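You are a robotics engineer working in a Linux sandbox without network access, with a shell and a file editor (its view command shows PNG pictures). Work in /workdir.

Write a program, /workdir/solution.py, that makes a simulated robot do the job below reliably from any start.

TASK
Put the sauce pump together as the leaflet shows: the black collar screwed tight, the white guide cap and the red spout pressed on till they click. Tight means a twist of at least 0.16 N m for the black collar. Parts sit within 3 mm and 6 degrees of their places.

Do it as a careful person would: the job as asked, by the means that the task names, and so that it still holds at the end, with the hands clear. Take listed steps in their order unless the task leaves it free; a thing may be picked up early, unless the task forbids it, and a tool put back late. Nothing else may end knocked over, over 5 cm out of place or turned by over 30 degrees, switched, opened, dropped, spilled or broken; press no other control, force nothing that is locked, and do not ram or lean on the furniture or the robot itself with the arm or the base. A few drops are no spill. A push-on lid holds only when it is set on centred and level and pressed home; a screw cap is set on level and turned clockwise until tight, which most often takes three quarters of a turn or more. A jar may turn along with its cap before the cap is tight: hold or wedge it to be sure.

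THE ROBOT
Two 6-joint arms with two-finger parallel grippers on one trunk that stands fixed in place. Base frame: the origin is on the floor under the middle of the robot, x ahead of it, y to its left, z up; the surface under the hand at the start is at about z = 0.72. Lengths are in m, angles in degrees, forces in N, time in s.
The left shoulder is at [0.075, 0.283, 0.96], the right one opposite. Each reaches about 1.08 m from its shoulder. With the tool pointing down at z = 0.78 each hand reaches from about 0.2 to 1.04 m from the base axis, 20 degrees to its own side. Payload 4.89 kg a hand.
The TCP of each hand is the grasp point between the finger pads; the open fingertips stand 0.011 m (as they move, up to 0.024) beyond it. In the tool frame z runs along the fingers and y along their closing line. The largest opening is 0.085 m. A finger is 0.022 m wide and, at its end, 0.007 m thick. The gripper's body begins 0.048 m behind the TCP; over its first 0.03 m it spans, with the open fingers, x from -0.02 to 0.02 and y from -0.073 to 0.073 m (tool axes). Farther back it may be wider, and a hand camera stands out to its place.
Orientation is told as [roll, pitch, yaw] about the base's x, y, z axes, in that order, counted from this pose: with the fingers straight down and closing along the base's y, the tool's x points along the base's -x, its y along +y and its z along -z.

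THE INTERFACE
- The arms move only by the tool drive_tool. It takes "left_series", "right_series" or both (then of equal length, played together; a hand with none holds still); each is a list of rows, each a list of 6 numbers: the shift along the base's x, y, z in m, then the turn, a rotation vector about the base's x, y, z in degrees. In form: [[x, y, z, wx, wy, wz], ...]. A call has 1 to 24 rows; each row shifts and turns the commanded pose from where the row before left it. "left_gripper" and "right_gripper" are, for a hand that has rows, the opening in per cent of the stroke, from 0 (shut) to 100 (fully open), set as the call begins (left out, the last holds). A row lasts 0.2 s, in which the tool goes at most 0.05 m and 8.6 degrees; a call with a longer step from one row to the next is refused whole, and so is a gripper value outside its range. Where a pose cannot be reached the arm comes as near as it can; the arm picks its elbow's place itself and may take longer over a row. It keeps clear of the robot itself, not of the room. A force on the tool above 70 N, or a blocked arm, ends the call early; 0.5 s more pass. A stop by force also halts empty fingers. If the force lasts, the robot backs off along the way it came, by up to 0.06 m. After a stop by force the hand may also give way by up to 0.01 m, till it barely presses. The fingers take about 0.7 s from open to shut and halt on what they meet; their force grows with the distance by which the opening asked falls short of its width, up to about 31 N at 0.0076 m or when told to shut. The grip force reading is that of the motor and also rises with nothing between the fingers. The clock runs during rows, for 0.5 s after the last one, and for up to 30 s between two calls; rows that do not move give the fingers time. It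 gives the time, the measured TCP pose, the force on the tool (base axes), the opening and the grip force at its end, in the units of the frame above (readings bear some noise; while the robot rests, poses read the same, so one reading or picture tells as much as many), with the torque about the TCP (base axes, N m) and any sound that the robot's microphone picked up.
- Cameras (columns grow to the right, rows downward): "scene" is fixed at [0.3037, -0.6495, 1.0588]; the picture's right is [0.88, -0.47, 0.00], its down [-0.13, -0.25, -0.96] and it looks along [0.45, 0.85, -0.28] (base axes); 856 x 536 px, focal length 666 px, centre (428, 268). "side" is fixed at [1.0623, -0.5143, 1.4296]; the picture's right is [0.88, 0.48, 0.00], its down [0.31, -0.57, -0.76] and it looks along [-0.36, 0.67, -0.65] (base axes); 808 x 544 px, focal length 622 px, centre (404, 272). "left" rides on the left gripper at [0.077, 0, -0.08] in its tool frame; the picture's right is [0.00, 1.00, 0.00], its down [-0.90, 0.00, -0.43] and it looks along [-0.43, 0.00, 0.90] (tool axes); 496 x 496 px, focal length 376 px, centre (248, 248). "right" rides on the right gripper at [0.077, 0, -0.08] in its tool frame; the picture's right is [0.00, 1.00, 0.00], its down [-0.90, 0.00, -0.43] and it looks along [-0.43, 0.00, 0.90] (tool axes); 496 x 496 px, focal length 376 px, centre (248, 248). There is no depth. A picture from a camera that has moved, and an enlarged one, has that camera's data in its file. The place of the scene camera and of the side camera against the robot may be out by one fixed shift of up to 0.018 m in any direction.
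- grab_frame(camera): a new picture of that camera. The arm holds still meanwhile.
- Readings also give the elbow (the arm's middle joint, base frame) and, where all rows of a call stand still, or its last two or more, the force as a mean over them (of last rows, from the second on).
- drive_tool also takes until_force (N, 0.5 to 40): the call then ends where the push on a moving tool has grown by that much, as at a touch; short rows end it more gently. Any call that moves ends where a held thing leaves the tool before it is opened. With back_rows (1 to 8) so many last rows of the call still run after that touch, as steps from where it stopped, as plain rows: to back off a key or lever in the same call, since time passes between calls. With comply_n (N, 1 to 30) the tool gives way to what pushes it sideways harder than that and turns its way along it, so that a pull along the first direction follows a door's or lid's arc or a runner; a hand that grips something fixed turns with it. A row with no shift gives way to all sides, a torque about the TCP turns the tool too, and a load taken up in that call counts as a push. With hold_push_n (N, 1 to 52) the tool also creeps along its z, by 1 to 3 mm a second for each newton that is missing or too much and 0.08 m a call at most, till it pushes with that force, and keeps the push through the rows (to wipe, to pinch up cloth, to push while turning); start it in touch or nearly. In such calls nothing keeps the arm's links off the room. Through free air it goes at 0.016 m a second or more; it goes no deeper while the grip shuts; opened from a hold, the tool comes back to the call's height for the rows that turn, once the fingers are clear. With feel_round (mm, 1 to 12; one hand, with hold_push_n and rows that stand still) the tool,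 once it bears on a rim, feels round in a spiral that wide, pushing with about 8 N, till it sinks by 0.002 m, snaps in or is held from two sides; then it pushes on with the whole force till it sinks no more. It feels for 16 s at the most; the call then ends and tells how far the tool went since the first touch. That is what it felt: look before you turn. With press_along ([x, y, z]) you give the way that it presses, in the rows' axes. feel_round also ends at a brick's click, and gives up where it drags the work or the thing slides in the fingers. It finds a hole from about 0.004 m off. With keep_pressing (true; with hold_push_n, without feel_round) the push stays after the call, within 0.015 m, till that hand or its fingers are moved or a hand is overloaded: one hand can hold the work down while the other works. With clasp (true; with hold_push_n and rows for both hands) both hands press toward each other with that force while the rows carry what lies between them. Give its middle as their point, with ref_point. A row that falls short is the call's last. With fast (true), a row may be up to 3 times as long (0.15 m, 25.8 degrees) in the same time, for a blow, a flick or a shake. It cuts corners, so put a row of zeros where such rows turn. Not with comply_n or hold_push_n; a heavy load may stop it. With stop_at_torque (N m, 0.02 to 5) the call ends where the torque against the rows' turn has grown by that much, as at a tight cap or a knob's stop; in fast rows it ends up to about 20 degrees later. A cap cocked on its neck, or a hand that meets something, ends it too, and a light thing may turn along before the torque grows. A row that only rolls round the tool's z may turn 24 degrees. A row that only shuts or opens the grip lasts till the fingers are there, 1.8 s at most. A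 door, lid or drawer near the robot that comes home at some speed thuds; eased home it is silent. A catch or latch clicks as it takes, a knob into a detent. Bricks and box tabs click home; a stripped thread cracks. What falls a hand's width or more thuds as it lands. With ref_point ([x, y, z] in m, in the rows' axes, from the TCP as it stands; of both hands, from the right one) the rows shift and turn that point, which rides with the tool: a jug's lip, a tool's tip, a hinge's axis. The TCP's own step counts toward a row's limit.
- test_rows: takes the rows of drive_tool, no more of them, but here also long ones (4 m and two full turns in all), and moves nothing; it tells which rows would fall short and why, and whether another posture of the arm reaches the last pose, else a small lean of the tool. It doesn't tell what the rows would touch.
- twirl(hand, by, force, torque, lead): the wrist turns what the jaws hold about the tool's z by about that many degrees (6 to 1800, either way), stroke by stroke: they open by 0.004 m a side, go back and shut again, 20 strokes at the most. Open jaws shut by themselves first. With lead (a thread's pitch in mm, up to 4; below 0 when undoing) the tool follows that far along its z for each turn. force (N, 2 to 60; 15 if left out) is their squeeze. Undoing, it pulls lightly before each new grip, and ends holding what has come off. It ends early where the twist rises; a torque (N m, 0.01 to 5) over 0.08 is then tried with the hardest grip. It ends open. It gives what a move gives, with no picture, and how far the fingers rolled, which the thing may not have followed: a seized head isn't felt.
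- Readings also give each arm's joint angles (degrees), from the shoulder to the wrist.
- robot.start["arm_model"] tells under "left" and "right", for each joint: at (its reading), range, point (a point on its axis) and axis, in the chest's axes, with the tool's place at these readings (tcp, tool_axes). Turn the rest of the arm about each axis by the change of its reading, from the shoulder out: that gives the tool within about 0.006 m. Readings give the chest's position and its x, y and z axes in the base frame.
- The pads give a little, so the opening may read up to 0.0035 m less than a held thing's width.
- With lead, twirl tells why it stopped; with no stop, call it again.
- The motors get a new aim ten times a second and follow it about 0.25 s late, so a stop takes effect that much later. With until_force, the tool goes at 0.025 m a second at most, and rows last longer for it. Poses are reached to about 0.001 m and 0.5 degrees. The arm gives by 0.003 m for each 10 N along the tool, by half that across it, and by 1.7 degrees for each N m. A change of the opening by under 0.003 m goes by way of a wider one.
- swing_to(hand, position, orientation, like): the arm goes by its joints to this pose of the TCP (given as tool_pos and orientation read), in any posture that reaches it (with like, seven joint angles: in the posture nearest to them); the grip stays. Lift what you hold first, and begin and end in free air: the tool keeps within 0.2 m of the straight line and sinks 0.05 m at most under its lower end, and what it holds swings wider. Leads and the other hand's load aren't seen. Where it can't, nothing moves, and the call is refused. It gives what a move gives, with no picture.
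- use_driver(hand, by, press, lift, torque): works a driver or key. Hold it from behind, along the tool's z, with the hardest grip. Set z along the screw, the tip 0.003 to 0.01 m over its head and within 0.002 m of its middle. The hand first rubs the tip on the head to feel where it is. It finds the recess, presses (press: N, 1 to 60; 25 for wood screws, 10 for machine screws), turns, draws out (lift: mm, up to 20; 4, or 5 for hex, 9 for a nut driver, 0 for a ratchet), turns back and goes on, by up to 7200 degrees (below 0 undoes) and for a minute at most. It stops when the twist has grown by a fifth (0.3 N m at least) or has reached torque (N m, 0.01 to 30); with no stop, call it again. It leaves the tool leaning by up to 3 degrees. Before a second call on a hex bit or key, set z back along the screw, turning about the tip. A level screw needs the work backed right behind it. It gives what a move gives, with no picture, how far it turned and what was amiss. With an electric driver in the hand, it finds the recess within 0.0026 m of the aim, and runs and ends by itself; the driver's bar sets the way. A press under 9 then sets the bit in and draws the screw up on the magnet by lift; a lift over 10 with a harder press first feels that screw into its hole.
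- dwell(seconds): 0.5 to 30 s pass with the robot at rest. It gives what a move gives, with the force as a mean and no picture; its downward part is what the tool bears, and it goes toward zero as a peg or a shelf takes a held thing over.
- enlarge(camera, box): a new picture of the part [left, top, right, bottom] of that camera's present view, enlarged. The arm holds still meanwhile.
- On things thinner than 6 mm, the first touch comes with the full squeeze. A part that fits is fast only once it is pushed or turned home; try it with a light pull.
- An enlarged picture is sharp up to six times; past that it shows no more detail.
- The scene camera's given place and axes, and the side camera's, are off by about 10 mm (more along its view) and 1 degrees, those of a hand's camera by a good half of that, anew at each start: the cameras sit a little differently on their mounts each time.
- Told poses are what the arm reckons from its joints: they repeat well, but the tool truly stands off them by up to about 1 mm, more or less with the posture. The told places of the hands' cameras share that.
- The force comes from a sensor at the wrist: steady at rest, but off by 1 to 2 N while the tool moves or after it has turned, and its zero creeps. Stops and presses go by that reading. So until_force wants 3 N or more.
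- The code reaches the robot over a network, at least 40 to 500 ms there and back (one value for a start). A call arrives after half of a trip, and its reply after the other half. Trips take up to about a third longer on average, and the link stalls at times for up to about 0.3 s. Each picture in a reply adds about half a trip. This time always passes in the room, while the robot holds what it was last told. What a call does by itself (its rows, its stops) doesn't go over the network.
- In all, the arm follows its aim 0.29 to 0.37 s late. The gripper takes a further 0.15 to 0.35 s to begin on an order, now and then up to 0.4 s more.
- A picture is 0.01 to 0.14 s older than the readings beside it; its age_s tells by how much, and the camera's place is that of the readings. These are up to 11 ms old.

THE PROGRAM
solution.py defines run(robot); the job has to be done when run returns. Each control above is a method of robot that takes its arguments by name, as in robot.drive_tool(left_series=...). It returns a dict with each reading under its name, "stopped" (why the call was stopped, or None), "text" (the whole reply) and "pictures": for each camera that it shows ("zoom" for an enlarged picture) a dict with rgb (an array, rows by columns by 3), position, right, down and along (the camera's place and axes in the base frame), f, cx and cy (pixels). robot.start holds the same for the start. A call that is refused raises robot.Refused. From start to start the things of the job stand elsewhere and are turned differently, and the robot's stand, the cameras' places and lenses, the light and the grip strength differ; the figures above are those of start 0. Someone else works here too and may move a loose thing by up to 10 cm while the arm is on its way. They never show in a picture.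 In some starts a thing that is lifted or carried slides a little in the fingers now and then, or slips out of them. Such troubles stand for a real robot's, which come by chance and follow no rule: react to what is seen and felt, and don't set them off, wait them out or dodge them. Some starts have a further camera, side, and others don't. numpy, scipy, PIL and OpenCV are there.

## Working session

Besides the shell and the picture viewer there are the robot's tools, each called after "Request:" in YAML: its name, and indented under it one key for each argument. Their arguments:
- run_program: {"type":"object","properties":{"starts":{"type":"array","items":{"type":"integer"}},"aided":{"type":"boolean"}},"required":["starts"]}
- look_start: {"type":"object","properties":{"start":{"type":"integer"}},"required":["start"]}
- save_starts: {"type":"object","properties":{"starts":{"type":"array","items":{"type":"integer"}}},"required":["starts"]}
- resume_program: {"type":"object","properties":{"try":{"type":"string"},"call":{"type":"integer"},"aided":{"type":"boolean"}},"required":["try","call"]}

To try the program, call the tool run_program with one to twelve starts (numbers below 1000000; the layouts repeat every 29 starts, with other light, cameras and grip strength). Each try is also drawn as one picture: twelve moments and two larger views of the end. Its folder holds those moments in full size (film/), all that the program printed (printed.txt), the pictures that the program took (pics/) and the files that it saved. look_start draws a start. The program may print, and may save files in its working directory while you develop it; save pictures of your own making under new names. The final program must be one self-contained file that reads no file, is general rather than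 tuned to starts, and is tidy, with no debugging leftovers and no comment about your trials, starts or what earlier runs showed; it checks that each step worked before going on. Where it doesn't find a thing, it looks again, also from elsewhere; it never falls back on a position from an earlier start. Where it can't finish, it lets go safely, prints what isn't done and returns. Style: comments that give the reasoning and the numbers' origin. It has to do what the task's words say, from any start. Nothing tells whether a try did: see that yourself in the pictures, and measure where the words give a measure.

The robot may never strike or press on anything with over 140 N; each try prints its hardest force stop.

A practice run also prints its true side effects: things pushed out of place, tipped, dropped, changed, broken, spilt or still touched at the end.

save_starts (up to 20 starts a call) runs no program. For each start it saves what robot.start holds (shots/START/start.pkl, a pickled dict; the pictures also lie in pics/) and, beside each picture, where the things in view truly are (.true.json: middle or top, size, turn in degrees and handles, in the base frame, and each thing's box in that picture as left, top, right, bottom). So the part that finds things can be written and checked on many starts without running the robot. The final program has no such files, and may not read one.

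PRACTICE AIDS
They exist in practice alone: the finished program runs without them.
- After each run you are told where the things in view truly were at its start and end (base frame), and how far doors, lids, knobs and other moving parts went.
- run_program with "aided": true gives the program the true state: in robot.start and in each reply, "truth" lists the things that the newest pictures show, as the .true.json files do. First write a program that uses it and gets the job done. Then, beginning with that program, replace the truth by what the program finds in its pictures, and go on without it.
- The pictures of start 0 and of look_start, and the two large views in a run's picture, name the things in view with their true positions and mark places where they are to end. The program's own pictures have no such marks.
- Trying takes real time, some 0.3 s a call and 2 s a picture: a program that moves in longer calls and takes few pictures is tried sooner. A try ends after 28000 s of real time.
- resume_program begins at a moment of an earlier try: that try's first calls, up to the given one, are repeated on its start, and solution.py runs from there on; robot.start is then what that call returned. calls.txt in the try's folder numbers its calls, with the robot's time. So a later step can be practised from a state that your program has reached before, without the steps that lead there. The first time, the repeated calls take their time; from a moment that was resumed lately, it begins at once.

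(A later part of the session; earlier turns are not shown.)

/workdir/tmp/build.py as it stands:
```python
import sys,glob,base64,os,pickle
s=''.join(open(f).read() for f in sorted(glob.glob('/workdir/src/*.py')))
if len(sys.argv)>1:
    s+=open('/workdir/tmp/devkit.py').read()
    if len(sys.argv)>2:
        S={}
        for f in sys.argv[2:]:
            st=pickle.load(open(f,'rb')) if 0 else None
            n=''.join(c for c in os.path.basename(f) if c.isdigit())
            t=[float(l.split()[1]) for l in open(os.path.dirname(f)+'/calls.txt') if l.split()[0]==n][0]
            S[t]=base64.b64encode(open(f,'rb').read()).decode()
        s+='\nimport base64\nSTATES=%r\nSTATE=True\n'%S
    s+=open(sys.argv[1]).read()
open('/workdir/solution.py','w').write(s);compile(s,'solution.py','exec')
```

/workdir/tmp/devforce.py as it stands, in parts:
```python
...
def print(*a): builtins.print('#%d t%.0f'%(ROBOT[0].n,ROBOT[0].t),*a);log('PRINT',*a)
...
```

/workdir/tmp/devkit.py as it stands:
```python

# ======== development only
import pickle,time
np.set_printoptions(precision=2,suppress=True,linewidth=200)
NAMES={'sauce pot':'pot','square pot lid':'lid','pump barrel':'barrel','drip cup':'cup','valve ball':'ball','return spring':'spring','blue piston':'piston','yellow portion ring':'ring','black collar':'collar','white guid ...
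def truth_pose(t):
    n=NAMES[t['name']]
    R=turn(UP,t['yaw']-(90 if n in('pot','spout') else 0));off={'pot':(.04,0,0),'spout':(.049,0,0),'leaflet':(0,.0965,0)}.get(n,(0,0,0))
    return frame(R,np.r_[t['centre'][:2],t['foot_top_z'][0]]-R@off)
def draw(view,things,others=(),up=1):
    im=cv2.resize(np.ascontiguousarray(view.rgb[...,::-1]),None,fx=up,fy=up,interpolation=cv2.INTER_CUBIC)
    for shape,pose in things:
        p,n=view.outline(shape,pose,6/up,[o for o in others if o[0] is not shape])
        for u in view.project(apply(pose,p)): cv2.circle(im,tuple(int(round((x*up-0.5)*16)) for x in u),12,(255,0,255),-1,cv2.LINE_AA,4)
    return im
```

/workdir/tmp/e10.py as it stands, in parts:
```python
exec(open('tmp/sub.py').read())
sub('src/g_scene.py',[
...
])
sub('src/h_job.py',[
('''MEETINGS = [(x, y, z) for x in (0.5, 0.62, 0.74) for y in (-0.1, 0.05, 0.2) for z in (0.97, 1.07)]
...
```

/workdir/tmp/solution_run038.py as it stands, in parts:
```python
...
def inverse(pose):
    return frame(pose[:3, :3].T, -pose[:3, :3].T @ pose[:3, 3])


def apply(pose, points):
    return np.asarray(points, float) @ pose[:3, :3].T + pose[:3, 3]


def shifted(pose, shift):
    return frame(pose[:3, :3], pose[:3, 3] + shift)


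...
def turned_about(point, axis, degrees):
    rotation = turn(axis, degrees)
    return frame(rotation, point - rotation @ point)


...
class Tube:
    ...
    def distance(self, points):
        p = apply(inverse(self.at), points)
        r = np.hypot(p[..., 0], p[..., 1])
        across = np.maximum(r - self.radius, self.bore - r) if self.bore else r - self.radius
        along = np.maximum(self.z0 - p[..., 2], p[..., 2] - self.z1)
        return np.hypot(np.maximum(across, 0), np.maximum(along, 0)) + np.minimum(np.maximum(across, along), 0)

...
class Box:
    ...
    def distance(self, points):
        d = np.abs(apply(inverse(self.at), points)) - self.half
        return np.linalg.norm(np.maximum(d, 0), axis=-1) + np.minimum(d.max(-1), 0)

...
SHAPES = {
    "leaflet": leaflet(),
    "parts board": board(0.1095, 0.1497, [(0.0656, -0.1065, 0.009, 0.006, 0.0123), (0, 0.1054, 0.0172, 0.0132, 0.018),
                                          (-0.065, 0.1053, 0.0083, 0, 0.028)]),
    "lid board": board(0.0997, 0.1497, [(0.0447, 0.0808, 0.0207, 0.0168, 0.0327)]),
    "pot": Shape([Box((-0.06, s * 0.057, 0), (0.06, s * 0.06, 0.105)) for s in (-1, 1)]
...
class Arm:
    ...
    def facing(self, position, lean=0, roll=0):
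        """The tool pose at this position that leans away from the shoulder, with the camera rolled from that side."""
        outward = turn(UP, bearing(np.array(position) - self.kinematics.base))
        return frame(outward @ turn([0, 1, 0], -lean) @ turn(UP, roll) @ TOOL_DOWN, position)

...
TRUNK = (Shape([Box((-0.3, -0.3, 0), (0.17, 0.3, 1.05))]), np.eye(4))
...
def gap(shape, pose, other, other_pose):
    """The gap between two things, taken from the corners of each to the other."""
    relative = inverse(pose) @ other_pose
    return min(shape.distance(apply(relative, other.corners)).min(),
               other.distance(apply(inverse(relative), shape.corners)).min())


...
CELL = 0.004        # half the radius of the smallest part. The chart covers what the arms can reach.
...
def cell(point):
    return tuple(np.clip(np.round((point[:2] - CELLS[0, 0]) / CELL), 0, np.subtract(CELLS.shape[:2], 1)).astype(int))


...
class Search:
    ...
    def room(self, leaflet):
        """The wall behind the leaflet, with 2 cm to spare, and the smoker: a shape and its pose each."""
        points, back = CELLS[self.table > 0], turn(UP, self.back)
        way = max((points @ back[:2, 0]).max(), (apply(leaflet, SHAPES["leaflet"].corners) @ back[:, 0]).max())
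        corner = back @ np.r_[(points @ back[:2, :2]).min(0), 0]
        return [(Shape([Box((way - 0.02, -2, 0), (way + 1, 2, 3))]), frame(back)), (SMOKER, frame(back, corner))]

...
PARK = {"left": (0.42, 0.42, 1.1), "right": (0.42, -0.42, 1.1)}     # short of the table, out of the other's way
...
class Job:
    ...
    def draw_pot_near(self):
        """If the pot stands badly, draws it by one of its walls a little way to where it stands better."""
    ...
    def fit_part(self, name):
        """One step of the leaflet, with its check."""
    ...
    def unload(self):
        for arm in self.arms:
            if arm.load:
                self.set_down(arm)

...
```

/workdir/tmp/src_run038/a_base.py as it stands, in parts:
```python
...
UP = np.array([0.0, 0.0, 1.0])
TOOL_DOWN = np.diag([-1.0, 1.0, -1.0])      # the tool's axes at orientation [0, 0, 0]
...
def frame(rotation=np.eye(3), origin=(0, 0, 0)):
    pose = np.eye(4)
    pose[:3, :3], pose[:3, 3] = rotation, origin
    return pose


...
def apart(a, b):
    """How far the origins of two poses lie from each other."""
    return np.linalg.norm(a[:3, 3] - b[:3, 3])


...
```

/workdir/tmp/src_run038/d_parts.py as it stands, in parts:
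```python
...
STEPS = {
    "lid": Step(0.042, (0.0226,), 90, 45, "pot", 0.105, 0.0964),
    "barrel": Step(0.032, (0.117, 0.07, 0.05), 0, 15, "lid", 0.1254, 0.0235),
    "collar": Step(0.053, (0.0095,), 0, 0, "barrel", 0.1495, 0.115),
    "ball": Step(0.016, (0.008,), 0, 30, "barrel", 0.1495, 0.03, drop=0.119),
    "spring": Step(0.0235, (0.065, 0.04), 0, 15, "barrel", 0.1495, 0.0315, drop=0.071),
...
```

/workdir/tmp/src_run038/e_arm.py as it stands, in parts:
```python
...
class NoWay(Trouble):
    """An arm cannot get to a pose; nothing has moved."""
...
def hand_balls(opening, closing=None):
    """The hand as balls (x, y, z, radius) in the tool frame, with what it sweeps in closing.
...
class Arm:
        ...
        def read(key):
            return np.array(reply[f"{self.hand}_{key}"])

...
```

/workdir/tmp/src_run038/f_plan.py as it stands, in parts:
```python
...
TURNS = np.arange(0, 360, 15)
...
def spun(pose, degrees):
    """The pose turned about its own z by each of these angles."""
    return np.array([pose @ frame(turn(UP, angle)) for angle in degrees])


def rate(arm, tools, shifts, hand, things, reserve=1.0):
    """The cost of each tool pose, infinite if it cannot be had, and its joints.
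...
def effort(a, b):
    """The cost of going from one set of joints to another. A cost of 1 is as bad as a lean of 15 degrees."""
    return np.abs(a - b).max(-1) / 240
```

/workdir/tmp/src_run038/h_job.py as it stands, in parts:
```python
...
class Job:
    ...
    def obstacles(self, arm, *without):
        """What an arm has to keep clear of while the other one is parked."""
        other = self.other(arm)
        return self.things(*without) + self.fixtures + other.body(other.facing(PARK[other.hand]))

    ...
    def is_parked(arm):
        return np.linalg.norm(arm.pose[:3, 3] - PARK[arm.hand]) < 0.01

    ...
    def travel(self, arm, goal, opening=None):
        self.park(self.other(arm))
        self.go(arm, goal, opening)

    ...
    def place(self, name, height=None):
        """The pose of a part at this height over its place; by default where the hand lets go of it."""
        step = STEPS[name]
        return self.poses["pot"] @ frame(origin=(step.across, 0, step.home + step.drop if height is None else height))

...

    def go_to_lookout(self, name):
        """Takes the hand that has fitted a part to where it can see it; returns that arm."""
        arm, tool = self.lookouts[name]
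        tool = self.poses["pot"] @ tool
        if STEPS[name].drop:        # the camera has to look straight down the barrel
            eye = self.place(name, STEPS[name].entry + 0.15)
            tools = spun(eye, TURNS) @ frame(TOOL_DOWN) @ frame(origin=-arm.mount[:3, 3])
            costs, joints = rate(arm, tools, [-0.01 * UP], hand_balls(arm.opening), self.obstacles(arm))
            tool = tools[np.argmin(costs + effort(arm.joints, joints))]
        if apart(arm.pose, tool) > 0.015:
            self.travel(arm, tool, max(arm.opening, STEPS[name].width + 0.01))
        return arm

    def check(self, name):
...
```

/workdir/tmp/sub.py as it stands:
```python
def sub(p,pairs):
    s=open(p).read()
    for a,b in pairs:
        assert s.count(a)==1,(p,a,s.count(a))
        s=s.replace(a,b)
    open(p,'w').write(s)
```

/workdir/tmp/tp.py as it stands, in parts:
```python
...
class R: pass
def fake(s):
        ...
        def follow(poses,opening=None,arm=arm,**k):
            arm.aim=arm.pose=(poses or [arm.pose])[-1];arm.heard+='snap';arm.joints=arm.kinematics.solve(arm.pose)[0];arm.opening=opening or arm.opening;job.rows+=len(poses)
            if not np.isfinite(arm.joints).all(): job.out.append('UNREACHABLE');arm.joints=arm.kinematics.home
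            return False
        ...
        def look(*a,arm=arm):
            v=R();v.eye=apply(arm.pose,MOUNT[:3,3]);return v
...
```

```bash
cd /workdir; cat tmp/tp_d.txt; ls runs | tail -20; cat tmp/devrun.py
```

```text
0 lid:l0/1 barr:l0/1 coll:r0/4 l0/1 ball:r15/3 spri:l0/1 pist:l0/0 cap:l0/2 ring:r15/5 cup:l0/2 spou:l0/2  1662 23s
1 lid:l0/1 barr:l45/6 l15/2 coll:l15/6 l0/1 ball:l0/2 spri:l0/1 pist:l0/1 cap:l0/2 ring:l0/2 cup:l15/2 spou:l0/2  1419 29s
2 lid:l0/1 barr:l45/7 l0/1 coll:l0/1 ball:l15/5 spri:l45/8 l0/0 pist:l0/0 cap:l0/2 ring:l0/1 cup:l15/2 spou:r0/2  1534 34s
3 lid:l0/1 barr:l0/1 coll:r30/7 l0/1 ball:l0/1 spri:l15/2 pist:l0/0 cap:r0/5 l0/2 ring:l0/2 cup:l0/1 spou:l0/1  1652 31s
4 DRAG[-37. -19.] lid:l0/1 barr:l0/2 coll:l0/1 ball:l0/2 spri:l0/0 pist:r15/1 cap:r15/3 ring:l0/1 cup:l30/5 spou:l0/1  1511 29s
5 lid:l0/1 barr:l45/7 l0/1 coll:l0/1 ball:l0/2 spri:l0/0 pist:l0/0 cap:l0/2 ring:l0/2 cup:l0/1 spou:l15/4  1403 32s
6 lid:l0/1 barr:l45/6 l0/1 coll:l0/1 ball:l0/2 spri:l0/0 pist:l0/0 cap:l0/2 ring:l0/1 cup:l0/1 spou:l0/1  1351 25s
7 lid:l0/1 barr:r45/7 l0/1 coll:l0/1 ball:l0/2 spri:l0/0 pist:l0/0 cap:r15/3 ring:r15/3 cup:l30/3 spou:l0/2  1534 29s
8 lid:l0/1 barr:l0/1 coll:l0/1 ball:l0/1 spri:l0/1 pist:l15/1 cap:l15/3 ring:l0/2 cup:l0/1 spou:r0/4 l0/1  1467 25s
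9 DRAG[-38.  18.] lid:l0/1 barr:l15/2 coll:l0/1 ball:l0/2 spri:r15/2 pist:l15/1 cap:l15/3 ring:l0/3 cup:l30/5 spou:r15/3  1433 29s
10 lid:l0/2 barr:l0/1 coll:l0/1 ball:l0/1 spri:l0/0 pist:l15/1 cap:l0/2 ring:l0/1 cup:l45/5 spou:l0/1  1320 22s
11 lid:l0/1 barr:l15/2 coll:l0/1 ball:l0/2 spri:r0/3 l15/1 pist:l15/1 cap:r0/5 l15/3 ring:r15/6 l15/3 cup:l0/1 spou:l15/2  1778 30s
12 lid:l15/2 barr:l15/3 coll:l0/1 ball:l0/2 spri:l0/0 pist:l0/0 cap:l0/2 ring:l0/2 cup:l0/1 spou:l0/1  1329 21s
13 lid:l0/1 barr:l60/8 l0/1 coll:l0/1 ball:l0/2 spri:l0/0 pist:l0/0 cap:r30/7 l0/2 ring:l0/1 cup:l0/1 spou:l15/3  1540 32s
14 lid:l0/1 barr:l0/1 coll:l0/1 ball:l0/2 spri:l30/7 l0/0 pist:l120/15 HO(4s) l0/0 cap:l0/2 ring:l0/2 cup:l15/4 l0/1 spou:l0/1  1595 55s
15 lid:l0/1 barr:l15/4 coll:r0/1 ball:l0/2 spri:l0/0 pist:l0/0 cap:l0/2 ring:l0/2 cup:l15/2 spou:l0/2  1337 25s
16 lid:l0/2 barr:l0/1 coll:l0/1 ball:l15/3 spri:l0/1 pist:l0/0 cap:l0/2 ring:l0/2 cup:l45/6 l0/3 spou:l0/1  1363 31s
17 lid:l0/1 barr:l15/4 coll:r0/4 l0/1 ball:l0/2 spri:l0/0 pist:l0/0 cap:l15/3 ring:l0/1 cup:l0/2 spou:l0/2  1461 23s
18 lid:l0/1 barr:l45/7 l0/1 coll:l0/1 ball:l0/1 spri:l0/0 pist:l0/0 cap:l0/2 ring:l15/3 cup:l15/3 spou:l0/1  1401 25s
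19 lid:l0/1 barr:l15/2 coll:l0/1 ball:l0/1 spri:l0/0 pist:l0/0 cap:l0/2 ring:l15/3 cup:l15/3 spou:r0/2  1337 25s
035_start99
036_start88
036_start93
036_start94
036_start95
036_start96
036_start97
037_start97
038_start100
038_start102
038_start20
038_start21
038_start22
038_start23
038_start24
038_start25
038_start26
038_start27
038_start28
038_start98
# ======== logging harness
BORE=False
LOG=open('log.txt','w');TRUTH={};COUNT=[0];ROBOT=[None]
import builtins,traceback
def log(*a): builtins.print('#%d t%.0f'%(ROBOT[0].n,ROBOT[0].t),*a,file=LOG,flush=True)
def print(*a): builtins.print('#%d t%.0f'%(ROBOT[0].n,ROBOT[0].t),*a);log('PRINT',*a)
class Logged:
    def __init__(s,robot): s.robot=robot;s.start=robot.start;s.Refused=robot.Refused;s.n=0;s.t=0;ROBOT[0]=s
    def __getattr__(s,k):
        f=getattr(s.robot,k)
        def call(**a):
            if s.t>2600: raise SystemError('time')
            r=f(**a);s.n+=1;s.t=r.get('t',s.t)
            if r.get('pictures'):
                for t in r.get('truth') or []: TRUTH[NAMES.get(t['name'],t['name'])]=dict(t,n=s.n)
            if k in('drive_tool','twirl','dwell'):
                h='right' if 'right_series' in a or a.get('hand')=='right' else 'left'
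                extra={x:y for x,y in r.items() if not x.startswith(('left_','right_','chest','left joints','right joints')) and x not in('t','text','truth','pictures') and not x.startswith('stopped in') and y}
                opt={x:(round(y,1) if isinstance(y,float) else y) for x,y in a.items() if not x.endswith('series')}
                log('   ',k[:5],h[0],len(a.get(h+'_series',[])),opt or '',r[h+'_tool_pos'],'F',r[h+'_ft_force'],'T',r[h+'_torque'],'o',r[h+'_opening'],{x:(y[:y.find(';')][-40:] if x=='stopped' and 'was asked' in y else y) for x,y in extra.items()} or '')
            return r
        return call
def wrapfit(f):
    def fit(self,name,pose,views,freedom,span,*a,**k):
        caller=[c for c in [x.name for x in traceback.extract_stack()][::-1] if c not in('measure','look_at','fit')][0]
        t0=time.process_time();p,share=f(self,name,pose,views,freedom,span,*a,**k);COUNT[0]+=1;tr=TRUTH.get(name);err=''
        if tr and tr['n']==self.robot.n:
            off={'pot':(.04,0,.0525),'spout':(.049,0,.0135)}.get(name,SHAPES[name].middle)
            err='ERR %s tilt %.0f true %s'%(((apply(p,off)-tr['centre'])*1e3).round(1),angle_between(p[:3,2],UP),tr['tilt'])
            if name in('pot','spout','lid'): err+=' yaw %.1f'%wrap(bearing(p[:3,0])-tr['yaw'],90)
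        log('FIT f%03d %s %s share %.2f moved'%(COUNT[0],caller,name,share),(difference(pose,p)*[1e3,1e3,1e3,1,1,1]).round(1),'at',(p[:3,3]*1000).round(1),err,'%.1fs'%(time.process_time()-t0))
        if views:
            ims=[cv2.resize(draw(v,[(SHAPES[name],p)],self.things(name)),(496,496)) for v in views]
            cv2.imwrite('f%03d_%s.jpg'%(COUNT[0],name),np.hstack(ims))
            pickle.dump(dict(name=name,pose=pose,found=p,share=share,freedom=freedom,span=span,truth=tr,poses=self.poses,loads=[(a.load,a.pose@a.held) for a in self.arms if a.load],
                views=[dict(tool=v.tool,pose=v.pose,f=v.f,centre=v.centre,rgb=cv2.imencode('.jpg',v.rgb,[1,95])[1],opening=v.opening) for v in views]),open('f%03d.pkl'%COUNT[0],'wb'))
        return p,share
    return fit
import sys
Job.fit=wrapfit(Job.fit)
def wraplook(f):
    def look(self,*a,**k):
        v=f(self,*a,**k);v.opening=self.opening;return v
    return look
Arm.look=wraplook(Arm.look)
def traced(name):
    f=getattr(Job,name)
    def g(self,*a,**k):
        if name=='fit_part': save(self,a[0]+str(self.robot.n))
        if name=='fit_part' and a[0] in('ball','spring') and a[0] not in self.lookouts and BORE:
            self.lookouts[a[0]]=self.lookouts['collar'];keep=dict(self.poses);log('EMPTY BORE');self.check(a[0]);self.poses=keep;del self.lookouts[a[0]]
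        t0=time.process_time();r=f(self,*a,**k)
        if name=='plan':
            if sys._getframe(1).f_code.co_name=='fetch': log('PLAN',a[0],r and (r.arm.hand,'cost %.1f lean %.0f'%(r.cost,angle_between(-r.tool[:3,2],self.poses[a[0]][:3,2])),r.opening,r.direct),'%.1fs'%(time.process_time()-t0))
        elif name=='survey':
            log('SURVEY %.0fs'%(time.process_time()-t0),{n:(None if n not in self.poses else ((apply(self.poses[n],{'pot':(.04,0,.0525),'spout':(.049,0,.0135)}.get(n,SHAPES[n].middle))-TRUTH[n]['centre'])*1e3).round().astype(int).tolist() if n in TRUTH else self.poses[n][:3,3].round(3).tolist()) for n in SHAPES if n!='leaflet'})
        elif name=='calibrate': log('CAL',[round(x.mount_share,2) for x in self.arms])
        elif name=='fit_part': log('DONE',a[0])
        elif name=='lower': log('LOWER',a[0].load,r,'rest %.1f'%((self.height(a[0].pose@a[0].held)-a[2])*1e3))
        elif name=='check': log('CHECK',a[0],r)
        else: log(name.upper(),*[x for x in a if isinstance(x,str)])
        return r
    setattr(Job,name,g)
for n in('plan','survey','calibrate','fit_part','set_down','drag','lower','check'): traced(n)
def save(job,tag):
    pickle.dump(dict(n=job.robot.n,model=MODEL,arms=[{k:v for k,v in vars(a).items() if k not in('robot','kinematics')} for a in job.arms],job={**{k:v for k,v in vars(job).items() if k not in('robot','arms','prepare','draw_pot_near')},'fixtures':[(getattr(s.solids[0],'half',None),s.solids[0].at,p) for s,p in job.fixtures],'lookouts':{n:(job.arms.index(a),p) for n,(a,p) in job.lookouts.items()}}),open('state_'+tag+'.pkl','wb'))
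def run(robot):
    global MODEL
    robot=Logged(robot);state=globals().get('STATE')
    if state:
        r=robot.dwell(seconds=.5);state=pickle.loads(base64.b64decode(STATES[min(STATES,key=lambda t:abs(t-r['t']))]))
        MODEL=state['model'];robot.n=state['n']+1;robot.start={**MODEL,**r}
    else: MODEL={k:robot.start[k] for k in('arm_model','chest axes','chest position')}
    job=Job(robot)
    if state:
        vars(job).update(state['job']);job.prepare=job.draw_pot_near=lambda:None;job.fixtures=[(SMOKER if h is None else Shape([Box(-h,h,at)]),p) for h,at,p in job.fixtures];job.lookouts={n:(job.arms[a],p) for n,(a,p) in job.lookouts.items()}
        for a,d in zip(job.arms,state['arms']): vars(a).update(d)
    try: job.work()
    except Exception as e: traceback.print_exc(file=LOG);print('CRASH',repr(e)[:100])
```

```bash
cd /workdir; export OMP_NUM_THREADS=1 OPENBLAS_NUM_THREADS=1; cat > tmp/e1.py <<'EOF'
exec(open('tmp/sub.py').read())
sub('src/h_job.py',[('''    def go_to_lookout(self, name):
        """Takes the hand that has fitted a part to where it can see it; returns that arm."""
        arm, tool = self.lookouts[name]
        tool = self.poses["pot"] @ tool
        if STEPS[name].drop:        # the camera has to look straight down the barrel
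            eye = self.place(name, STEPS[name].entry + 0.15)
            tools = spun(eye, TURNS) @ frame(TOOL_DOWN) @ frame(origin=-arm.mount[:3, 3])
            costs, joints = rate(arm, tools, [-0.01 * UP], hand_balls(arm.opening), self.obstacles(arm))
            tool = tools[np.argmin(costs + effort(arm.joints, joints))]
        if apart(arm.pose, tool) > 0.015:
            self.travel(arm, tool, max(arm.opening, STEPS[name].width + 0.01))
        return arm
''','''    def bore_looks(self, name):
        """Arms and tool poses with the camera straight over the barrel, to see a part down in it; best first."""
        eye, looks = self.place(name, STEPS[name].entry + 0.15), []
        for arm in self.arms:
            tools = spun(eye, TURNS) @ frame(TOOL_DOWN) @ frame(origin=-arm.mount[:3, 3])
            costs, joints = rate(arm, tools, [-0.01 * UP], hand_balls(arm.opening), self.obstacles(arm))
            costs += effort(arm.joints, joints) + 2 * self.is_parked(arm)       # a change of arms takes time
            looks += [(cost, arm, tool) for cost, tool in zip(costs, tools) if np.isfinite(cost)]
        return [look[1:] for look in sorted(looks, key=lambda look: look[0])]

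    def go_to_lookout(self, name):
        """Takes a hand to where it can see a part that has been offered to the pump; returns that arm."""
        arm, tool = self.lookouts[name]
        for arm, tool in self.bore_looks(name) if STEPS[name].drop else [(arm, self.poses["pot"] @ tool)]:
            with contextlib.suppress(NoWay):
                if apart(arm.pose, tool) > 0.015:
                    self.travel(arm, tool, max(arm.opening, STEPS[name].width + 0.01))
                return arm
        raise NoWay(f"no hand can get to where it would see the {name}")
''')])
EOF
python3 tmp/e1.py; python3 tmp/build.py tmp/devrun.py; cat tmp/dev.py | head -30; cat tmp/mc.py; (python3 tmp/tp.py 21 3 11 0 & python3 tmp/tp.py 17 27 20 8; wait)
```

```text
import glob,pickle,sys,time
for f in sorted(glob.glob('/workdir/src/*.py')): exec(compile(open(f).read(),f,'exec'))
sys.path.insert(0,'/workdir/tmp')
from mont import mont
np.set_printoptions(precision=2,suppress=True,linewidth=170)
def load(s):
    D=pickle.load(open(f'/workdir/data/s{s}.pkl','rb'))
    for v in D['views']: v['pic']['rgb']=cv2.imdecode(v['pic']['rgb'],1)
    return D
def draw(view,things,up=1,pix=4,others=()):
    im=cv2.resize(np.ascontiguousarray(view.rgb[...,::-1]),None,fx=up,fy=up,interpolation=cv2.INTER_CUBIC)
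    for shape,pose in things:
        p,n=view.outline(shape,pose,pix,[o for o in others if o[0] is not shape])
        for u in view.project(apply(pose,p)):
            cv2.circle(im,tuple(int(round((x*up-0.5)*16)) for x in u),12,(255,0,255),-1,cv2.LINE_AA,4)
    return im
def fit_dims(make,P,free,inst,sig=0.001,reach=0.001,rounds=3,verbose=True):
    """inst: list of dict(views,pose,freedom,expected,others)"""
    P=dict(P);P0=dict(P)
    for it in range(rounds):
        sh=make(P);shs=[make({**P,k:P[k]+1e-7}) for k in free]
        H=np.eye(len(free))/sig**2;g=np.array([P0[k]-P[k] for k in free])/sig**2;shares=[]
        for I in inst:
            I['pose'],I['share']=fit_pose(sh,I['pose'],I['views'],I['freedom'],reach,I.get('others',()),I['expected']);pose=I['pose'];shares.append(I['share'])
            J=[];r=[];w=[]
            for v in I['views']:
                pitch=4/v.scale(apply(pose,sh.middle));eye=apply(inverse(pose),v.eye)
                p,t=sh.edges(eye,pitch);pp=[s.edges(eye,pitch)[0] for s in shs]
                if any(len(x)!=len(p) for x in pp) or not len(p): continue
                uv=v.project(apply(pose,p));n=unit(v.project(apply(pose,p+1e-4*t))-uv)[:,::-1]*[1,-1]
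import sys
A=sys.argv[1:];sys.argv=sys.argv[:1]
exec(open('tmp/tp.py').read())
seed=int(A[0])
def scene(s,n,job,P):
    job.poses=dict(P);job.out=[];job.cur=n;job.mishaps={k:[] for k in STEPS};job.origins={};job.fast=set();job.lookouts={}
    job.fitted=list(STEPS)[:list(STEPS).index(n)];job.move_pump(P['pot'])
    for arm in job.arms: arm.load=None;arm.follow([arm.facing(PARK[arm.hand])],.085)
def landing(job,n,rest,rng,P):
    things=job.things(n);a,b=P[n][:3,3],job.place(n)[:3,3]
    for _ in range(500):
        c=a+(b-a)*rng.uniform(-.2,1.2)+rng.normal(0,.05,3);c[2]=0
        i,j=np.round((c[:2]-CELLS[0,0])/CELL).astype(int)
        if not(0<=i<CELLS.shape[0] and 0<=j<CELLS.shape[1] and job.table[i,j]): continue
        p=frame(turn(UP,rng.uniform(0,360)),c)@rest;lv=level_under(apply(p,SHAPES[n].corners),things)
        if np.ptp(lv): continue
        p=shifted(p,UP*lv[0])
        if clearance(placed(p,load_balls(n,np.eye(4)))+(0,0,.001,0),things+job.fixtures[1:])>(0 if abs(rest[2,2])<.05 or abs(rest[2,2])>.999 else -.004): return p
if __name__=='__main__':
 for s in map(int,A[1].split(',')):
  job=fake(s);job.fixtures=[TRUNK,*job.search.room(job.poses['leaflet'])]
  job.drag=lambda arm,tool,shift:job.poses.__setitem__('pot',shifted(job.poses['pot'],shift))
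  for arm in job.arms: arm.follow([arm.facing(PARK[arm.hand])],.085)
  job.draw_pot_near();P=dict(job.poses)
  for n in A[2:] or STEPS:
    for k,rest in enumerate(rests(n)):
        rng=np.random.default_rng([seed,s,list(STEPS).index(n),k]);scene(s,n,job,P);p=landing(job,n,rest,rng,P)
        if p is None: continue
        job.poses[n]=p;job.origins[n]=P[n];t=time.time()
        for attempt in range(4):
            try: job.insert(job.fetch(n));r='ok';break
            except Trouble as e:
                r='FAIL %s'%e;job.out.append('[%s]'%e)
                if 'get at' in r: break
        print(s,n,k,round(angle_between(rest[:3,2],UP)),apply(inverse(P['pot']),apply(p,SHAPES[n].middle)).round(3).tolist(),''.join(job.out),r,'%.0fs'%(time.time()-t),flush=True)
17 lid:l0/1 barr:l15/4 coll:r0/4 l0/1 ball:l0/2 spri:l0/0 pist:l0/0 cap:l15/3 ring:l0/1 cup:l0/2 spou:l0/2  1461 27s
21 lid:l0/1 barr:l0/1 coll:l30/7 l0/1 ball:r30/4 spri:r30/9 l0/0 pist:l0/0 cap:l0/2 ring:l0/2 cup:l0/1 spou:r0/4 l0/2  1715 44s
27 lid:l15/2 barr:l135/18 HO(3s) r0/2 coll:r0/1 ball:r0/2 spri:r0/0 pist:r0/1 cap:r0/2 ring:r0/2 cup:l0/1 spou:r0/1  1937 33s
3 lid:l0/1 barr:l0/1 coll:r30/7 l0/1 ball:l0/1 spri:l15/2 pist:l0/0 cap:r0/5 l0/2 ring:l0/2 cup:l0/1 spou:l0/1  1652 25s
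20 lid:l0/2 barr:l0/1 coll:l0/1 ball:l0/2 spri:l30/5 l0/0 pist:l0/0 cap:l0/2 ring:r30/7 l0/1 cup:l0/1 spou:l0/2  1537 26s
11 lid:l0/1 barr:l15/2 coll:l0/1 ball:l0/2 spri:r0/3 l15/1 pist:l15/1 cap:r0/5 l15/3 ring:r15/6 l15/3 cup:l0/1 spou:l15/2  1778 30s
8 lid:l0/1 barr:l0/1 coll:l0/1 ball:l0/1 spri:l0/1 pist:l15/1 cap:l15/3 ring:l0/2 cup:l0/1 spou:r0/4 l0/1  1467 22s
0 lid:l0/1 barr:l0/1 coll:r0/4 l0/1 ball:r15/3 spri:l0/1 pist:l0/0 cap:l0/2 ring:r15/5 cup:l0/2 spou:l0/2  1662 20s
```

```bash
cd /workdir; cat src/g_scene.py
```

```text
# ---------------------------------------------------------------- finding things

CELL = 0.004        # half the radius of the smallest part. The chart covers what the arms can reach.
CELLS = np.stack(np.meshgrid(np.arange(0.2, 1.3, CELL), np.arange(-0.55, 0.8, CELL), indexing="ij"), -1)


def coloured(name, *colours):
    return [(colour, solid) for colour, solid in zip(colours, SHAPES[name].solids) if colour]


# Which colour shows where on each thing, in the order of the search: large and gaudy things come
# first, and what has been found is left out of the pictures in which the rest is sought.
COLOURS = {
    "leaflet": [(colour, Box((-0.2105, 0, -0.003), (0.2105, 0.15, 0), LEAFLET_SLOPE))      # its top is seldom in view
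                for colour in ("print", "pale")],
    "parts board": coloured("parts board", "green"),
    "lid board": coloured("lid board", "green"),
    "pot": [("grey", Box((-0.058, -0.058, 0.1), (0.058, 0.058, 0.105))),
            ("dark", Box((0.07, -0.07, 0.004), (0.146, 0.07, 0.008)))],
    "lid": coloured("lid", "grey"),
    "spout": coloured("spout", "red", None, "red"),
    "cup": coloured("cup", "red"),
    "ring": coloured("ring", "yellow"),
    "piston": coloured("piston", "blue", "grey") + coloured("piston", "blue"),
    "barrel": coloured("barrel", "pale"),
    "collar": coloured("collar", "dark"),
    "cap": coloured("cap", "pale"),
    "spring": coloured("spring", "grey"),
    "ball": coloured("ball", "grey"),
}


def cell(point):
    return tuple(np.clip(np.round((point[:2] - CELLS[0, 0]) / CELL), 0, np.subtract(CELLS.shape[:2], 1)).astype(int))


def paint(chart, points, value):
    """Fills the outline of these points, as seen from above, on a chart of the table."""
    cells = np.round((points[:, :2] - CELLS[0, 0]) / CELL).astype(np.int32)
    cv2.fillConvexPoly(chart, cv2.convexHull(np.ascontiguousarray(cells[:, ::-1])), value)


def height_map(things):
    """A chart of how high the things reach over the table."""
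    tops = np.zeros(CELLS.shape[:2], np.float32)
    solids = [apply(pose, solid.corners()) for shape, pose in things for solid in shape.solids]
    for corners in sorted(solids, key=lambda corners: corners[:, 2].max()):
        paint(tops, corners, float(corners[:, 2].max() - TABLE))
    return tops


def colour_maps(views):
    """For the views of one camera: how much each pixel has of each colour, from 0 to 255."""
    def ramp(x, none, full):
        return np.clip((x - none) / (full - none), 0, 1)

    logs = np.log(np.array([cv2.GaussianBlur(view.rgb, (0, 0), 0.8) for view in views], np.float32) + 8)
    logs[..., ::2] -= logs[..., 1:2]
    # The green of the boards takes out the camera's cast and gain. The limits lie midway between
    # the log ratios of red and of blue to green that the things have under neutral light.
    board_green = np.array([-0.35, 0, -0.16], np.float32)
    greens = logs[(logs[..., 0] < -0.2) & (logs[..., 2] < 0)]
    logs -= np.median(greens, 0) - board_green if len(greens) > 1000 else [0, np.median(logs[..., 1]), 0]
    maps = []
    for red, light, blue in np.moveaxis(logs, -1, 1):
        grey = ramp(np.hypot(red - 0.01, blue + 0.02), 0.2, 0.1)
        lines = cv2.blur(ramp(np.abs(cv2.Laplacian(light, -1)), 0.03, 0.1), (25, 25))
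        shares = {"grey": grey,
                  "dark": grey * ramp(light, -0.15, -0.45),
                  "pale": grey * ramp(light, -0.45, -0.15),
                  "print": ramp(lines, 0.02, 0.1) * cv2.blur(grey, (7, 7)),
                  "red": ramp(red, 0.35, 0.55),
                  "yellow": ramp(-blue, 0.45, 0.6) * ramp(red, 0.5, 0.4),
                  "blue": ramp(blue - red, 0.35, 0.5),
                  "green": ramp(np.hypot(red + 0.35, blue + 0.16), 0.22, 0.12),
                  "wood": ramp(np.hypot(red - 0.16, blue + 0.3), 0.17, 0.1)}
        maps.append({colour: (255 * share).astype(np.uint8) for colour, share in shares.items()})
    return maps


def postures(name, upset, step=10):
    """The ways in which a thing can rest, each with the turns, a step apart, that make it look different."""
    if name not in STEPS:
        return [(frame(turn(UP, angle)), np.arange(0, 180, 5)) for angle in (0, 180)]
    return [(pose, np.arange(0, 360 if abs(pose[2, 2]) < 0.5 else STEPS[name].period or 1, step))
            for pose in rests(name)[:None if upset else 1]]


def freedom_of(name):
    """How far off a first estimate of a loose part may be. It may lean on a board's edge."""
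    tilt = 0 if name == "ball" else 9
    return [0.01, 0.01, 0.004, tilt, tilt, 5 if STEPS[name].period else 0]


def template(name, pose):
    """Points in a thing, which should show its colours, and beside it, which should not: (colour, weight, points)."""
    shape, random, found = SHAPES[name], np.random.default_rng(0), []
    for colour, solid in COLOURS[name]:
        corners = solid.corners()
        cloud = random.uniform(corners.min(0), corners.max(0), (20000, 3))
        inside = apply(pose, cloud[solid.distance(cloud) < 0.001][:3000])
        beside = inside + random.uniform(-1, 1, inside.shape) * [1, 1, 0] * (0.012 + shape.extent / 10)
        zenith = apply(inverse(pose), pose[:3, 3] + 99 * UP)
        beside = beside[~shape.hides(apply(inverse(pose), beside - UP), zenith, 0.003)]
        weight = 1 / len(COLOURS[name])
        # The ball is told from the edge of a larger grey thing only by what is beside it.
        found += [(colour, weight, inside), (colour, -weight * (1.5 if name == "ball" else 1), beside)]
    return found


class Search:
    """Finds things in views from above: their colours suggest places, their edges decide between them."""

    LAYER = 0.006

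    def __init__(self, cameras):
        self.views = [view for views in cameras for view in views]
        self.colours = [maps for views in cameras if views for maps in colour_maps(views)]
        self.free = [np.full(view.rgb.shape[:2], 255, np.uint8) for view in self.views]
        self.known, self.charts = [], {}
        for view, free in zip(self.views, self.free):
            for shape, pose in view.blockers:
                self.cover(view, free, shape, pose, 14)
        # The table is the outline of the largest stretch of wood and boards.
        top = ndimage.binary_opening(self.chart("wood", 0) + self.chart("green", 0) > 45, iterations=2)
        labels = ndimage.label(ndimage.binary_dilation(top, iterations=4))[0] * top
        self.table = np.zeros(top.shape, np.uint8)
        if top.any():
            paint(self.table, CELLS[labels == np.argmax(np.bincount(labels[top]))], 1)
        _, size, angle = cv2.minAreaRect(CELLS[self.table > 0].astype(np.float32))
        self.back = wrap(angle + 90 * (size[0] > size[1]), 180)     # the way from its long front edge to the wall

    @staticmethod
    def cover(view, free, shape, pose, border):
        for solid in shape.solids:
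            hull = cv2.convexHull(np.clip(view.project(apply(pose, solid.corners())), -1e4, 1e4).astype(np.int32))
            cv2.fillConvexPoly(free, hull, 0)
            cv2.polylines(free, [hull], True, 0, border)

    def know(self, things):
        """Leaves these things out of the search from now on; only on the boards can others stand."""
        for shape, pose in things[len(self.known):]:
            if shape not in (SHAPES["parts board"], SHAPES["lid board"]):
                self.charts = {}
                for view, free in zip(self.views, self.free):
                    self.cover(view, free, shape, pose, 4)
        self.known = things

    def share(self, colour, sample):
        """The share of the views that see a colour at some places; sample(view, image) looks those up."""
        seen, free = (sum(sample(view, image).astype(np.float32) for view, image in zip(self.views, images))
                      for images in ([maps[colour] & free for maps, free in zip(self.colours, self.free)], self.free))
        return seen / (free + 80)       # a place that hardly any view sees counts for little

    def chart(self, colour, layer):
        """That share in per cent, for each cell at this height over the table."""
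        def from_above(view, image):
            lens = np.array([[view.f, 0, view.centre[0] - 0.5], [0, view.f, view.centre[1] - 0.5], [0, 0, 1]])
            return cv2.warpPerspective(image, lens @ inverse(view.pose)[:3] @ plane, CELLS.shape[1::-1],
                                       flags=cv2.INTER_NEAREST | cv2.WARP_INVERSE_MAP)

        if (colour, layer) not in self.charts:
            plane = np.array([[0, CELL, CELLS[0, 0, 0]], [CELL, 0, CELLS[0, 0, 1]],
                              [0, 0, TABLE + layer * self.LAYER], [0, 0, 1]])
            self.charts[colour, layer] = (100 * self.share(colour, from_above)).astype(np.int16)
        return self.charts[colour, layer]

    def room(self, leaflet):
        """The wall behind the leaflet, with 2 cm to spare, and the smoker: a shape and its pose each."""
        points, back = CELLS[self.table > 0], turn(UP, self.back)
        way = max((points @ back[:2, 0]).max(), (apply(leaflet, SHAPES["leaflet"].corners) @ back[:, 0]).max())
        corner = back @ np.r_[(points @ back[:2, :2]).min(0), 0]
        return [(Shape([Box((way - 0.02, -2, 0), (way + 1, 2, 3))]), frame(back)), (SMOKER, frame(back, corner))]

    def votes(self, patches, pose):
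        """For each cell, how well the colours suit a template that is shifted there from this pose."""
        score = np.zeros(CELLS.shape[:2], np.float32)
        for colour, weight, points in patches:
            total, points = np.zeros(score.shape, np.int16), points[:int(70 * abs(weight))]
            for i, j, layer in np.round(apply(pose, points) / [CELL, CELL, self.LAYER]).astype(int):
                chart = self.chart(colour, layer)[max(i, 0):i if i < 0 else None, max(j, 0):j if j < 0 else None]
                total[max(-i, 0):max(-i, 0) + chart.shape[0], max(-j, 0):max(-j, 0) + chart.shape[1]] += chart
            score += total * np.float32(weight / len(points) / 100)
        return score

    def suggest(self, name, posture, turns, count):
        """The poses in this posture that the colours speak for most, and how much."""
        shape, patches, scores, poses = SHAPES[name], template(name, posture), [], []
        tops = height_map([(thing, pose) for thing, pose in self.known if thing.middle[2] < 0.02])
        for angle in turns:
            turned = frame(turn(UP, angle), UP * 0.004 * (name in STEPS))      # on the table or on a board
            score = self.votes(patches, turned) * self.table * (name in STEPS or tops == 0)
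            for _ in range(count if len(turns) == 1 else 2):
                i, j = np.unravel_index(np.argmax(score), score.shape)
                scores.append(float(score[i, j]))
                level = (min(tops[i, j], 0.012) - 0.004) * (name in STEPS)
                poses.append(shifted(turned @ posture, np.r_[CELLS[i, j], TABLE + level]))
                cv2.circle(score, (int(j), int(i)), int(shape.extent / CELL), 0, -1)
        marks = shape.middle + np.array([UP, [name not in STEPS or STEPS[name].period == 360, 0, 0]]) * shape.extent / 2
        places = np.array([apply(pose, marks).ravel() for pose in poses])
        return [(scores[k], poses[k]) for k in best_apart(scores, places, shape.extent, count)]

    def suits(self, name, pose):
        """From 0 to 1: how well the colours suit a thing at this pose."""
        return sum(weight * self.share(colour, lambda view, image: look_up(image, view.project(points))).mean()
                   for colour, weight, points in template(name, pose))

    def find(self, name, earlier, doubts, upset):
        """The pose that a thing most likely has, or None.

        Each doubt is a place where a close look failed; upset tells whether the thing may have fallen over."""
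        shape, fits = SHAPES[name], []
        freedom = freedom_of(name) if name in STEPS else [0.02, 0.02, 0, 0, 0, 5]

        def fit(pose):
            corners = apply(pose, shape.corners)
            worth = [view.sees(corners, self.known).mean() * view.scale(pose[:3, 3]) for view in self.views]
            views = [self.views[k] for k in np.argsort(worth)[-6:] if worth[k]]
            for found, share in fit_widely(shape, pose, views, freedom, 0.006 + shape.extent / 10, self.known, 2):
                colour = self.suits(name, found)
                doubt = sum(np.linalg.norm(apply(found, shape.middle) - place) < 0.02 for place in doubts)
                if share > 0.28 and colour > 0.12:
                    fits.append((share + colour - 0.2 * doubt, found))

        if earlier is not None:
            fit(earlier)
            # Edges and colours that agree by chance add up to 0.9 for a part, and to 1.2 for a large thing.
            if fits and max(score for score, _ in fits) > (1.0 if name in STEPS else 1.25):
                return max(fits, key=lambda found: found[0])[1]
        count = 10 if name == "ball" else 4 if name in STEPS else 2     # any grey speck may be the ball
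        # The leaflet is there to be read, so it faces the table's front more or less.
        ways = [(np.eye(4), self.back - 90 + np.arange(-30, 31, 5))] if name == "leaflet" else postures(name, upset)
        hints = [hint for posture, turns in ways for hint in self.suggest(name, posture, turns, count)]
        for score, pose in hints:
            if name == "ball" or score > max(score for score, _ in hints) - 0.2 - 0.1 * len(doubts):
                fit(pose)
        if fits and name not in STEPS:      # a large thing may lie farther from its hint than one fit reaches
            fit(max(fits, key=lambda found: found[0])[1])
        return max(fits, key=lambda found: found[0])[1] if fits else None
```

Request:
run_program:
  starts: [50]
  aided: true

```text
start 50: the program ran to its end; ended at 843 s after 325 calls; force stops 0; side effects: none; picture: runs/040_start50/film.png
truly, at the start (base frame, m): sauce pot middle [0.818, 0.155, 0.772], turned -92.0 degrees; square pot lid middle [0.635, 0.444, 0.742], turned -5.0 degrees; pump barrel middle [0.792, 0.307, 0.791], turned 65.0 degrees; drip cup middle [0.777, 0.564, 0.735], turned -101.0 degrees; valve ball middle [0.911, 0.048, 0.728], turned 90.0 degrees; return spring middle [0.672, -0.25, 0.731], turned 2.0 degrees; blue piston middle [0.599, 0.013, 0.769], turned -32.0 degrees; yellow portion ring middle [0.586, 0.102, 0.727], turned 119.0 degrees; black collar middle [0.9, -0.021, 0.735], turned 87.0 degrees; white guide cap middle [0.644, 0.075, 0.726], turned 61.0 degrees; red spout middle [0.763, -0.249, 0.733], turned 92.0 degrees; pot lid board middle [0.75, 0.395, 0.736], turned -90.0 degrees; pump parts board middle [0.742, -0.088, 0.734], turned -90.0 degrees
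truly, at the end (base frame, m): sauce pot middle [0.818, 0.155, 0.772], turned -93.0 degrees; square pot lid middle [0.858, 0.153, 0.831], turned -2.0 degrees; pump barrel middle [0.858, 0.153, 0.807], turned 78.0 degrees; drip cup middle [0.748, 0.158, 0.745], turned -99.0 degrees; valve ball middle [0.858, 0.153, 0.758], turned 84.0 degrees; return spring middle [0.858, 0.152, 0.794], turned -149.0 degrees; blue piston middle [0.858, 0.153, 0.878], turned -61.0 degrees; yellow portion ring middle [0.858, 0.152, 0.882], turned 70.0 degrees; black collar middle [0.858, 0.153, 0.844], turned -180.0 degrees; white guide cap middle [0.858, 0.153, 0.869], turned 97.0 degrees; red spout middle [0.809, 0.155, 0.921], turned -92.0 degrees
#142 t414 spring: the spring is not where it was expected
#325 t843 The pump is put together.
```

```bash
cd /workdir; export OMP_NUM_THREADS=1 OPENBLAS_NUM_THREADS=1; cat > tmp/mc2.py <<'EOF'
# planner Monte-Carlo on jittered layouts: python3 tmp/mc2.py SEED0 SEED1
import sys
A=sys.argv[1:];sys.argv=sys.argv[:1]
exec(open('tmp/tp.py').read())
def jitter(job,rng):
    P=dict(job.poses)
    def on(b): return [n for n in P if n in STEPS and SHAPES[b].distance(apply(inverse(P[b]),np.r_[apply(P[n],SHAPES[n].middle)[:2],.725])[None])[0]<.012]
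    groups=[['pot'],['parts board']+on('parts board'),['lid board']+on('lid board')]
    used={n for g in groups for n in g};groups+=[[n] for n in P if n in STEPS and n not in used]
    inside=ndimage.distance_transform_edt(job.table)*CELL
    for g in groups*2:
        for _ in range(20):
            T=frame(origin=np.r_[rng.uniform(-.03,.03,2),0])@turned_about(P[g[0]][:3,3],UP,rng.uniform(-6,6) if g[0] not in STEPS else rng.uniform(-30,30))
            Q={n:T@P[n] for n in g}
            if all(gap(SHAPES[n],Q[n],SHAPES[o],P[o])>min(.012,gap(SHAPES[n],P[n],SHAPES[o],P[o])) for n in g for o in P if o not in g and n!='ball' and o!='ball') and \
               all(min(inside[cell(c)] for c in apply(Q[n],SHAPES[n].corners))>=min(.02,min(inside[cell(c)] for c in apply(P[n],SHAPES[n].corners))) for n in g) and \
               all(SHAPES[o].distance(apply(inverse(Q.get(o,P[o])),Q.get('ball',P['ball'])[:3,3]+UP*.008)[None])[0]>.02 for o in P if ('ball' in g)!=(o in g) and o!='ball'):
                P.update(Q);break
    d=np.round(rng.uniform(-.024,.024,2)/CELL).astype(int)
    job.table=job.search.table=ndimage.shift(job.table,d,order=0)
    job.poses={n:shifted(p,np.r_[d*CELL,0]) for n,p in P.items()}
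for seed in range(int(A[0]),int(A[1])):
    rng=np.random.default_rng(seed);s=seed%29;job=fake(s);t=time.time();jitter(job,rng);P=job.poses
    job.fixtures=[TRUNK,*job.search.room(P['leaflet'])];job.check=lambda n:(job.go_to_lookout(n),True)[1]
    for arm in job.arms: arm.follow([arm.facing(PARK[arm.hand])],.085)
    job.out.append('pot%s '%P['pot'][:2,3].round(2))
    job.drag=lambda arm,tool,shift:(job.out.append('DRAG '),job.poses.__setitem__('pot',shifted(job.poses['pot'],shift)))
    job.draw_pot_near()
    for n in STEPS:
        job.out.append(n[:4]+':');job.cur=n;st=STEPS[n]
        for attempt in range(4):
            try:
                if attempt: job.unload()
                job.fit_part(n);break
            except Trouble as e: job.out.append('[%s]'%e)
        else:
            job.out.append('FAIL ');pose=job.place(n,st.home)
            for arm in job.arms: arm.load=None;arm.follow([arm.facing(PARK[arm.hand])])
            job.poses[n]=pose;job.fitted.append(n)
    print(seed,s,''.join(job.out),job.rows,'%.0fs'%(time.time()-t),flush=True)
EOF
(nice python3 tmp/mc2.py 0 58 > tmp/mc2_a.txt 2>&1 &) ; (nice python3 tmp/mc2.py 58 116 > tmp/mc2_b.txt 2>&1 &); python3 tmp/build.py; cp solution.py tmp/solution_run041.py; diff solution.py tmp/solution_run038.py | head -50; sleep 60; cat tmp/mc2_a.txt tmp/mc2_b.txt
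```

```text
2094,2103d2093
<     def bore_looks(self, name):
<         """Arms and tool poses with the camera straight over the barrel, to see a part down in it; best first."""
<         eye, looks = self.place(name, STEPS[name].entry + 0.15), []
<         for arm in self.arms:
<             tools = spun(eye, TURNS) @ frame(TOOL_DOWN) @ frame(origin=-arm.mount[:3, 3])
<             costs, joints = rate(arm, tools, [-0.01 * UP], hand_balls(arm.opening), self.obstacles(arm))
<             costs += effort(arm.joints, joints) + 2 * self.is_parked(arm)       # a change of arms takes time
<             looks += [(cost, arm, tool) for cost, tool in zip(costs, tools) if np.isfinite(cost)]
<         return [look[1:] for look in sorted(looks, key=lambda look: look[0])]
< 
2105c2095
<         """Takes a hand to where it can see a part that has been offered to the pump; returns that arm."""
---
>         """Takes the hand that has fitted a part to where it can see it; returns that arm."""
2107,2112c2097,2105
<         for arm, tool in self.bore_looks(name) if STEPS[name].drop else [(arm, self.poses["pot"] @ tool)]:
<             with contextlib.suppress(NoWay):
<                 if apart(arm.pose, tool) > 0.015:
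<                     self.travel(arm, tool, max(arm.opening, STEPS[name].width + 0.01))
<                 return arm
<         raise NoWay(f"no hand can get to where it would see the {name}")
---
>         tool = self.poses["pot"] @ tool
>         if STEPS[name].drop:        # the camera has to look straight down the barrel
>             eye = self.place(name, STEPS[name].entry + 0.15)
>             tools = spun(eye, TURNS) @ frame(TOOL_DOWN) @ frame(origin=-arm.mount[:3, 3])
>             costs, joints = rate(arm, tools, [-0.01 * UP], hand_balls(arm.opening), self.obstacles(arm))
>             tool = tools[np.argmin(costs + effort(arm.joints, joints))]
>         if apart(arm.pose, tool) > 0.015:
>             self.travel(arm, tool, max(arm.opening, STEPS[name].width + 0.01))
>         return arm
0 0 pot[0.78 0.19] lid:l0/1 barr:l0/1 coll:r0/4 l0/1 ball:r15/3 spri:l0/1 pist:l0/0 cap:l0/2 ring:r15/4 cup:l0/2 spou:l0/3  1463 36s
58 0 pot[0.76 0.19] lid:l0/1 barr:l0/1 coll:r15/6 l0/1 ball:r15/3 spri:l15/1 pist:l0/0 cap:l0/2 ring:r30/7 l0/1 cup:l0/1 spou:l15/3  1553 39s
```

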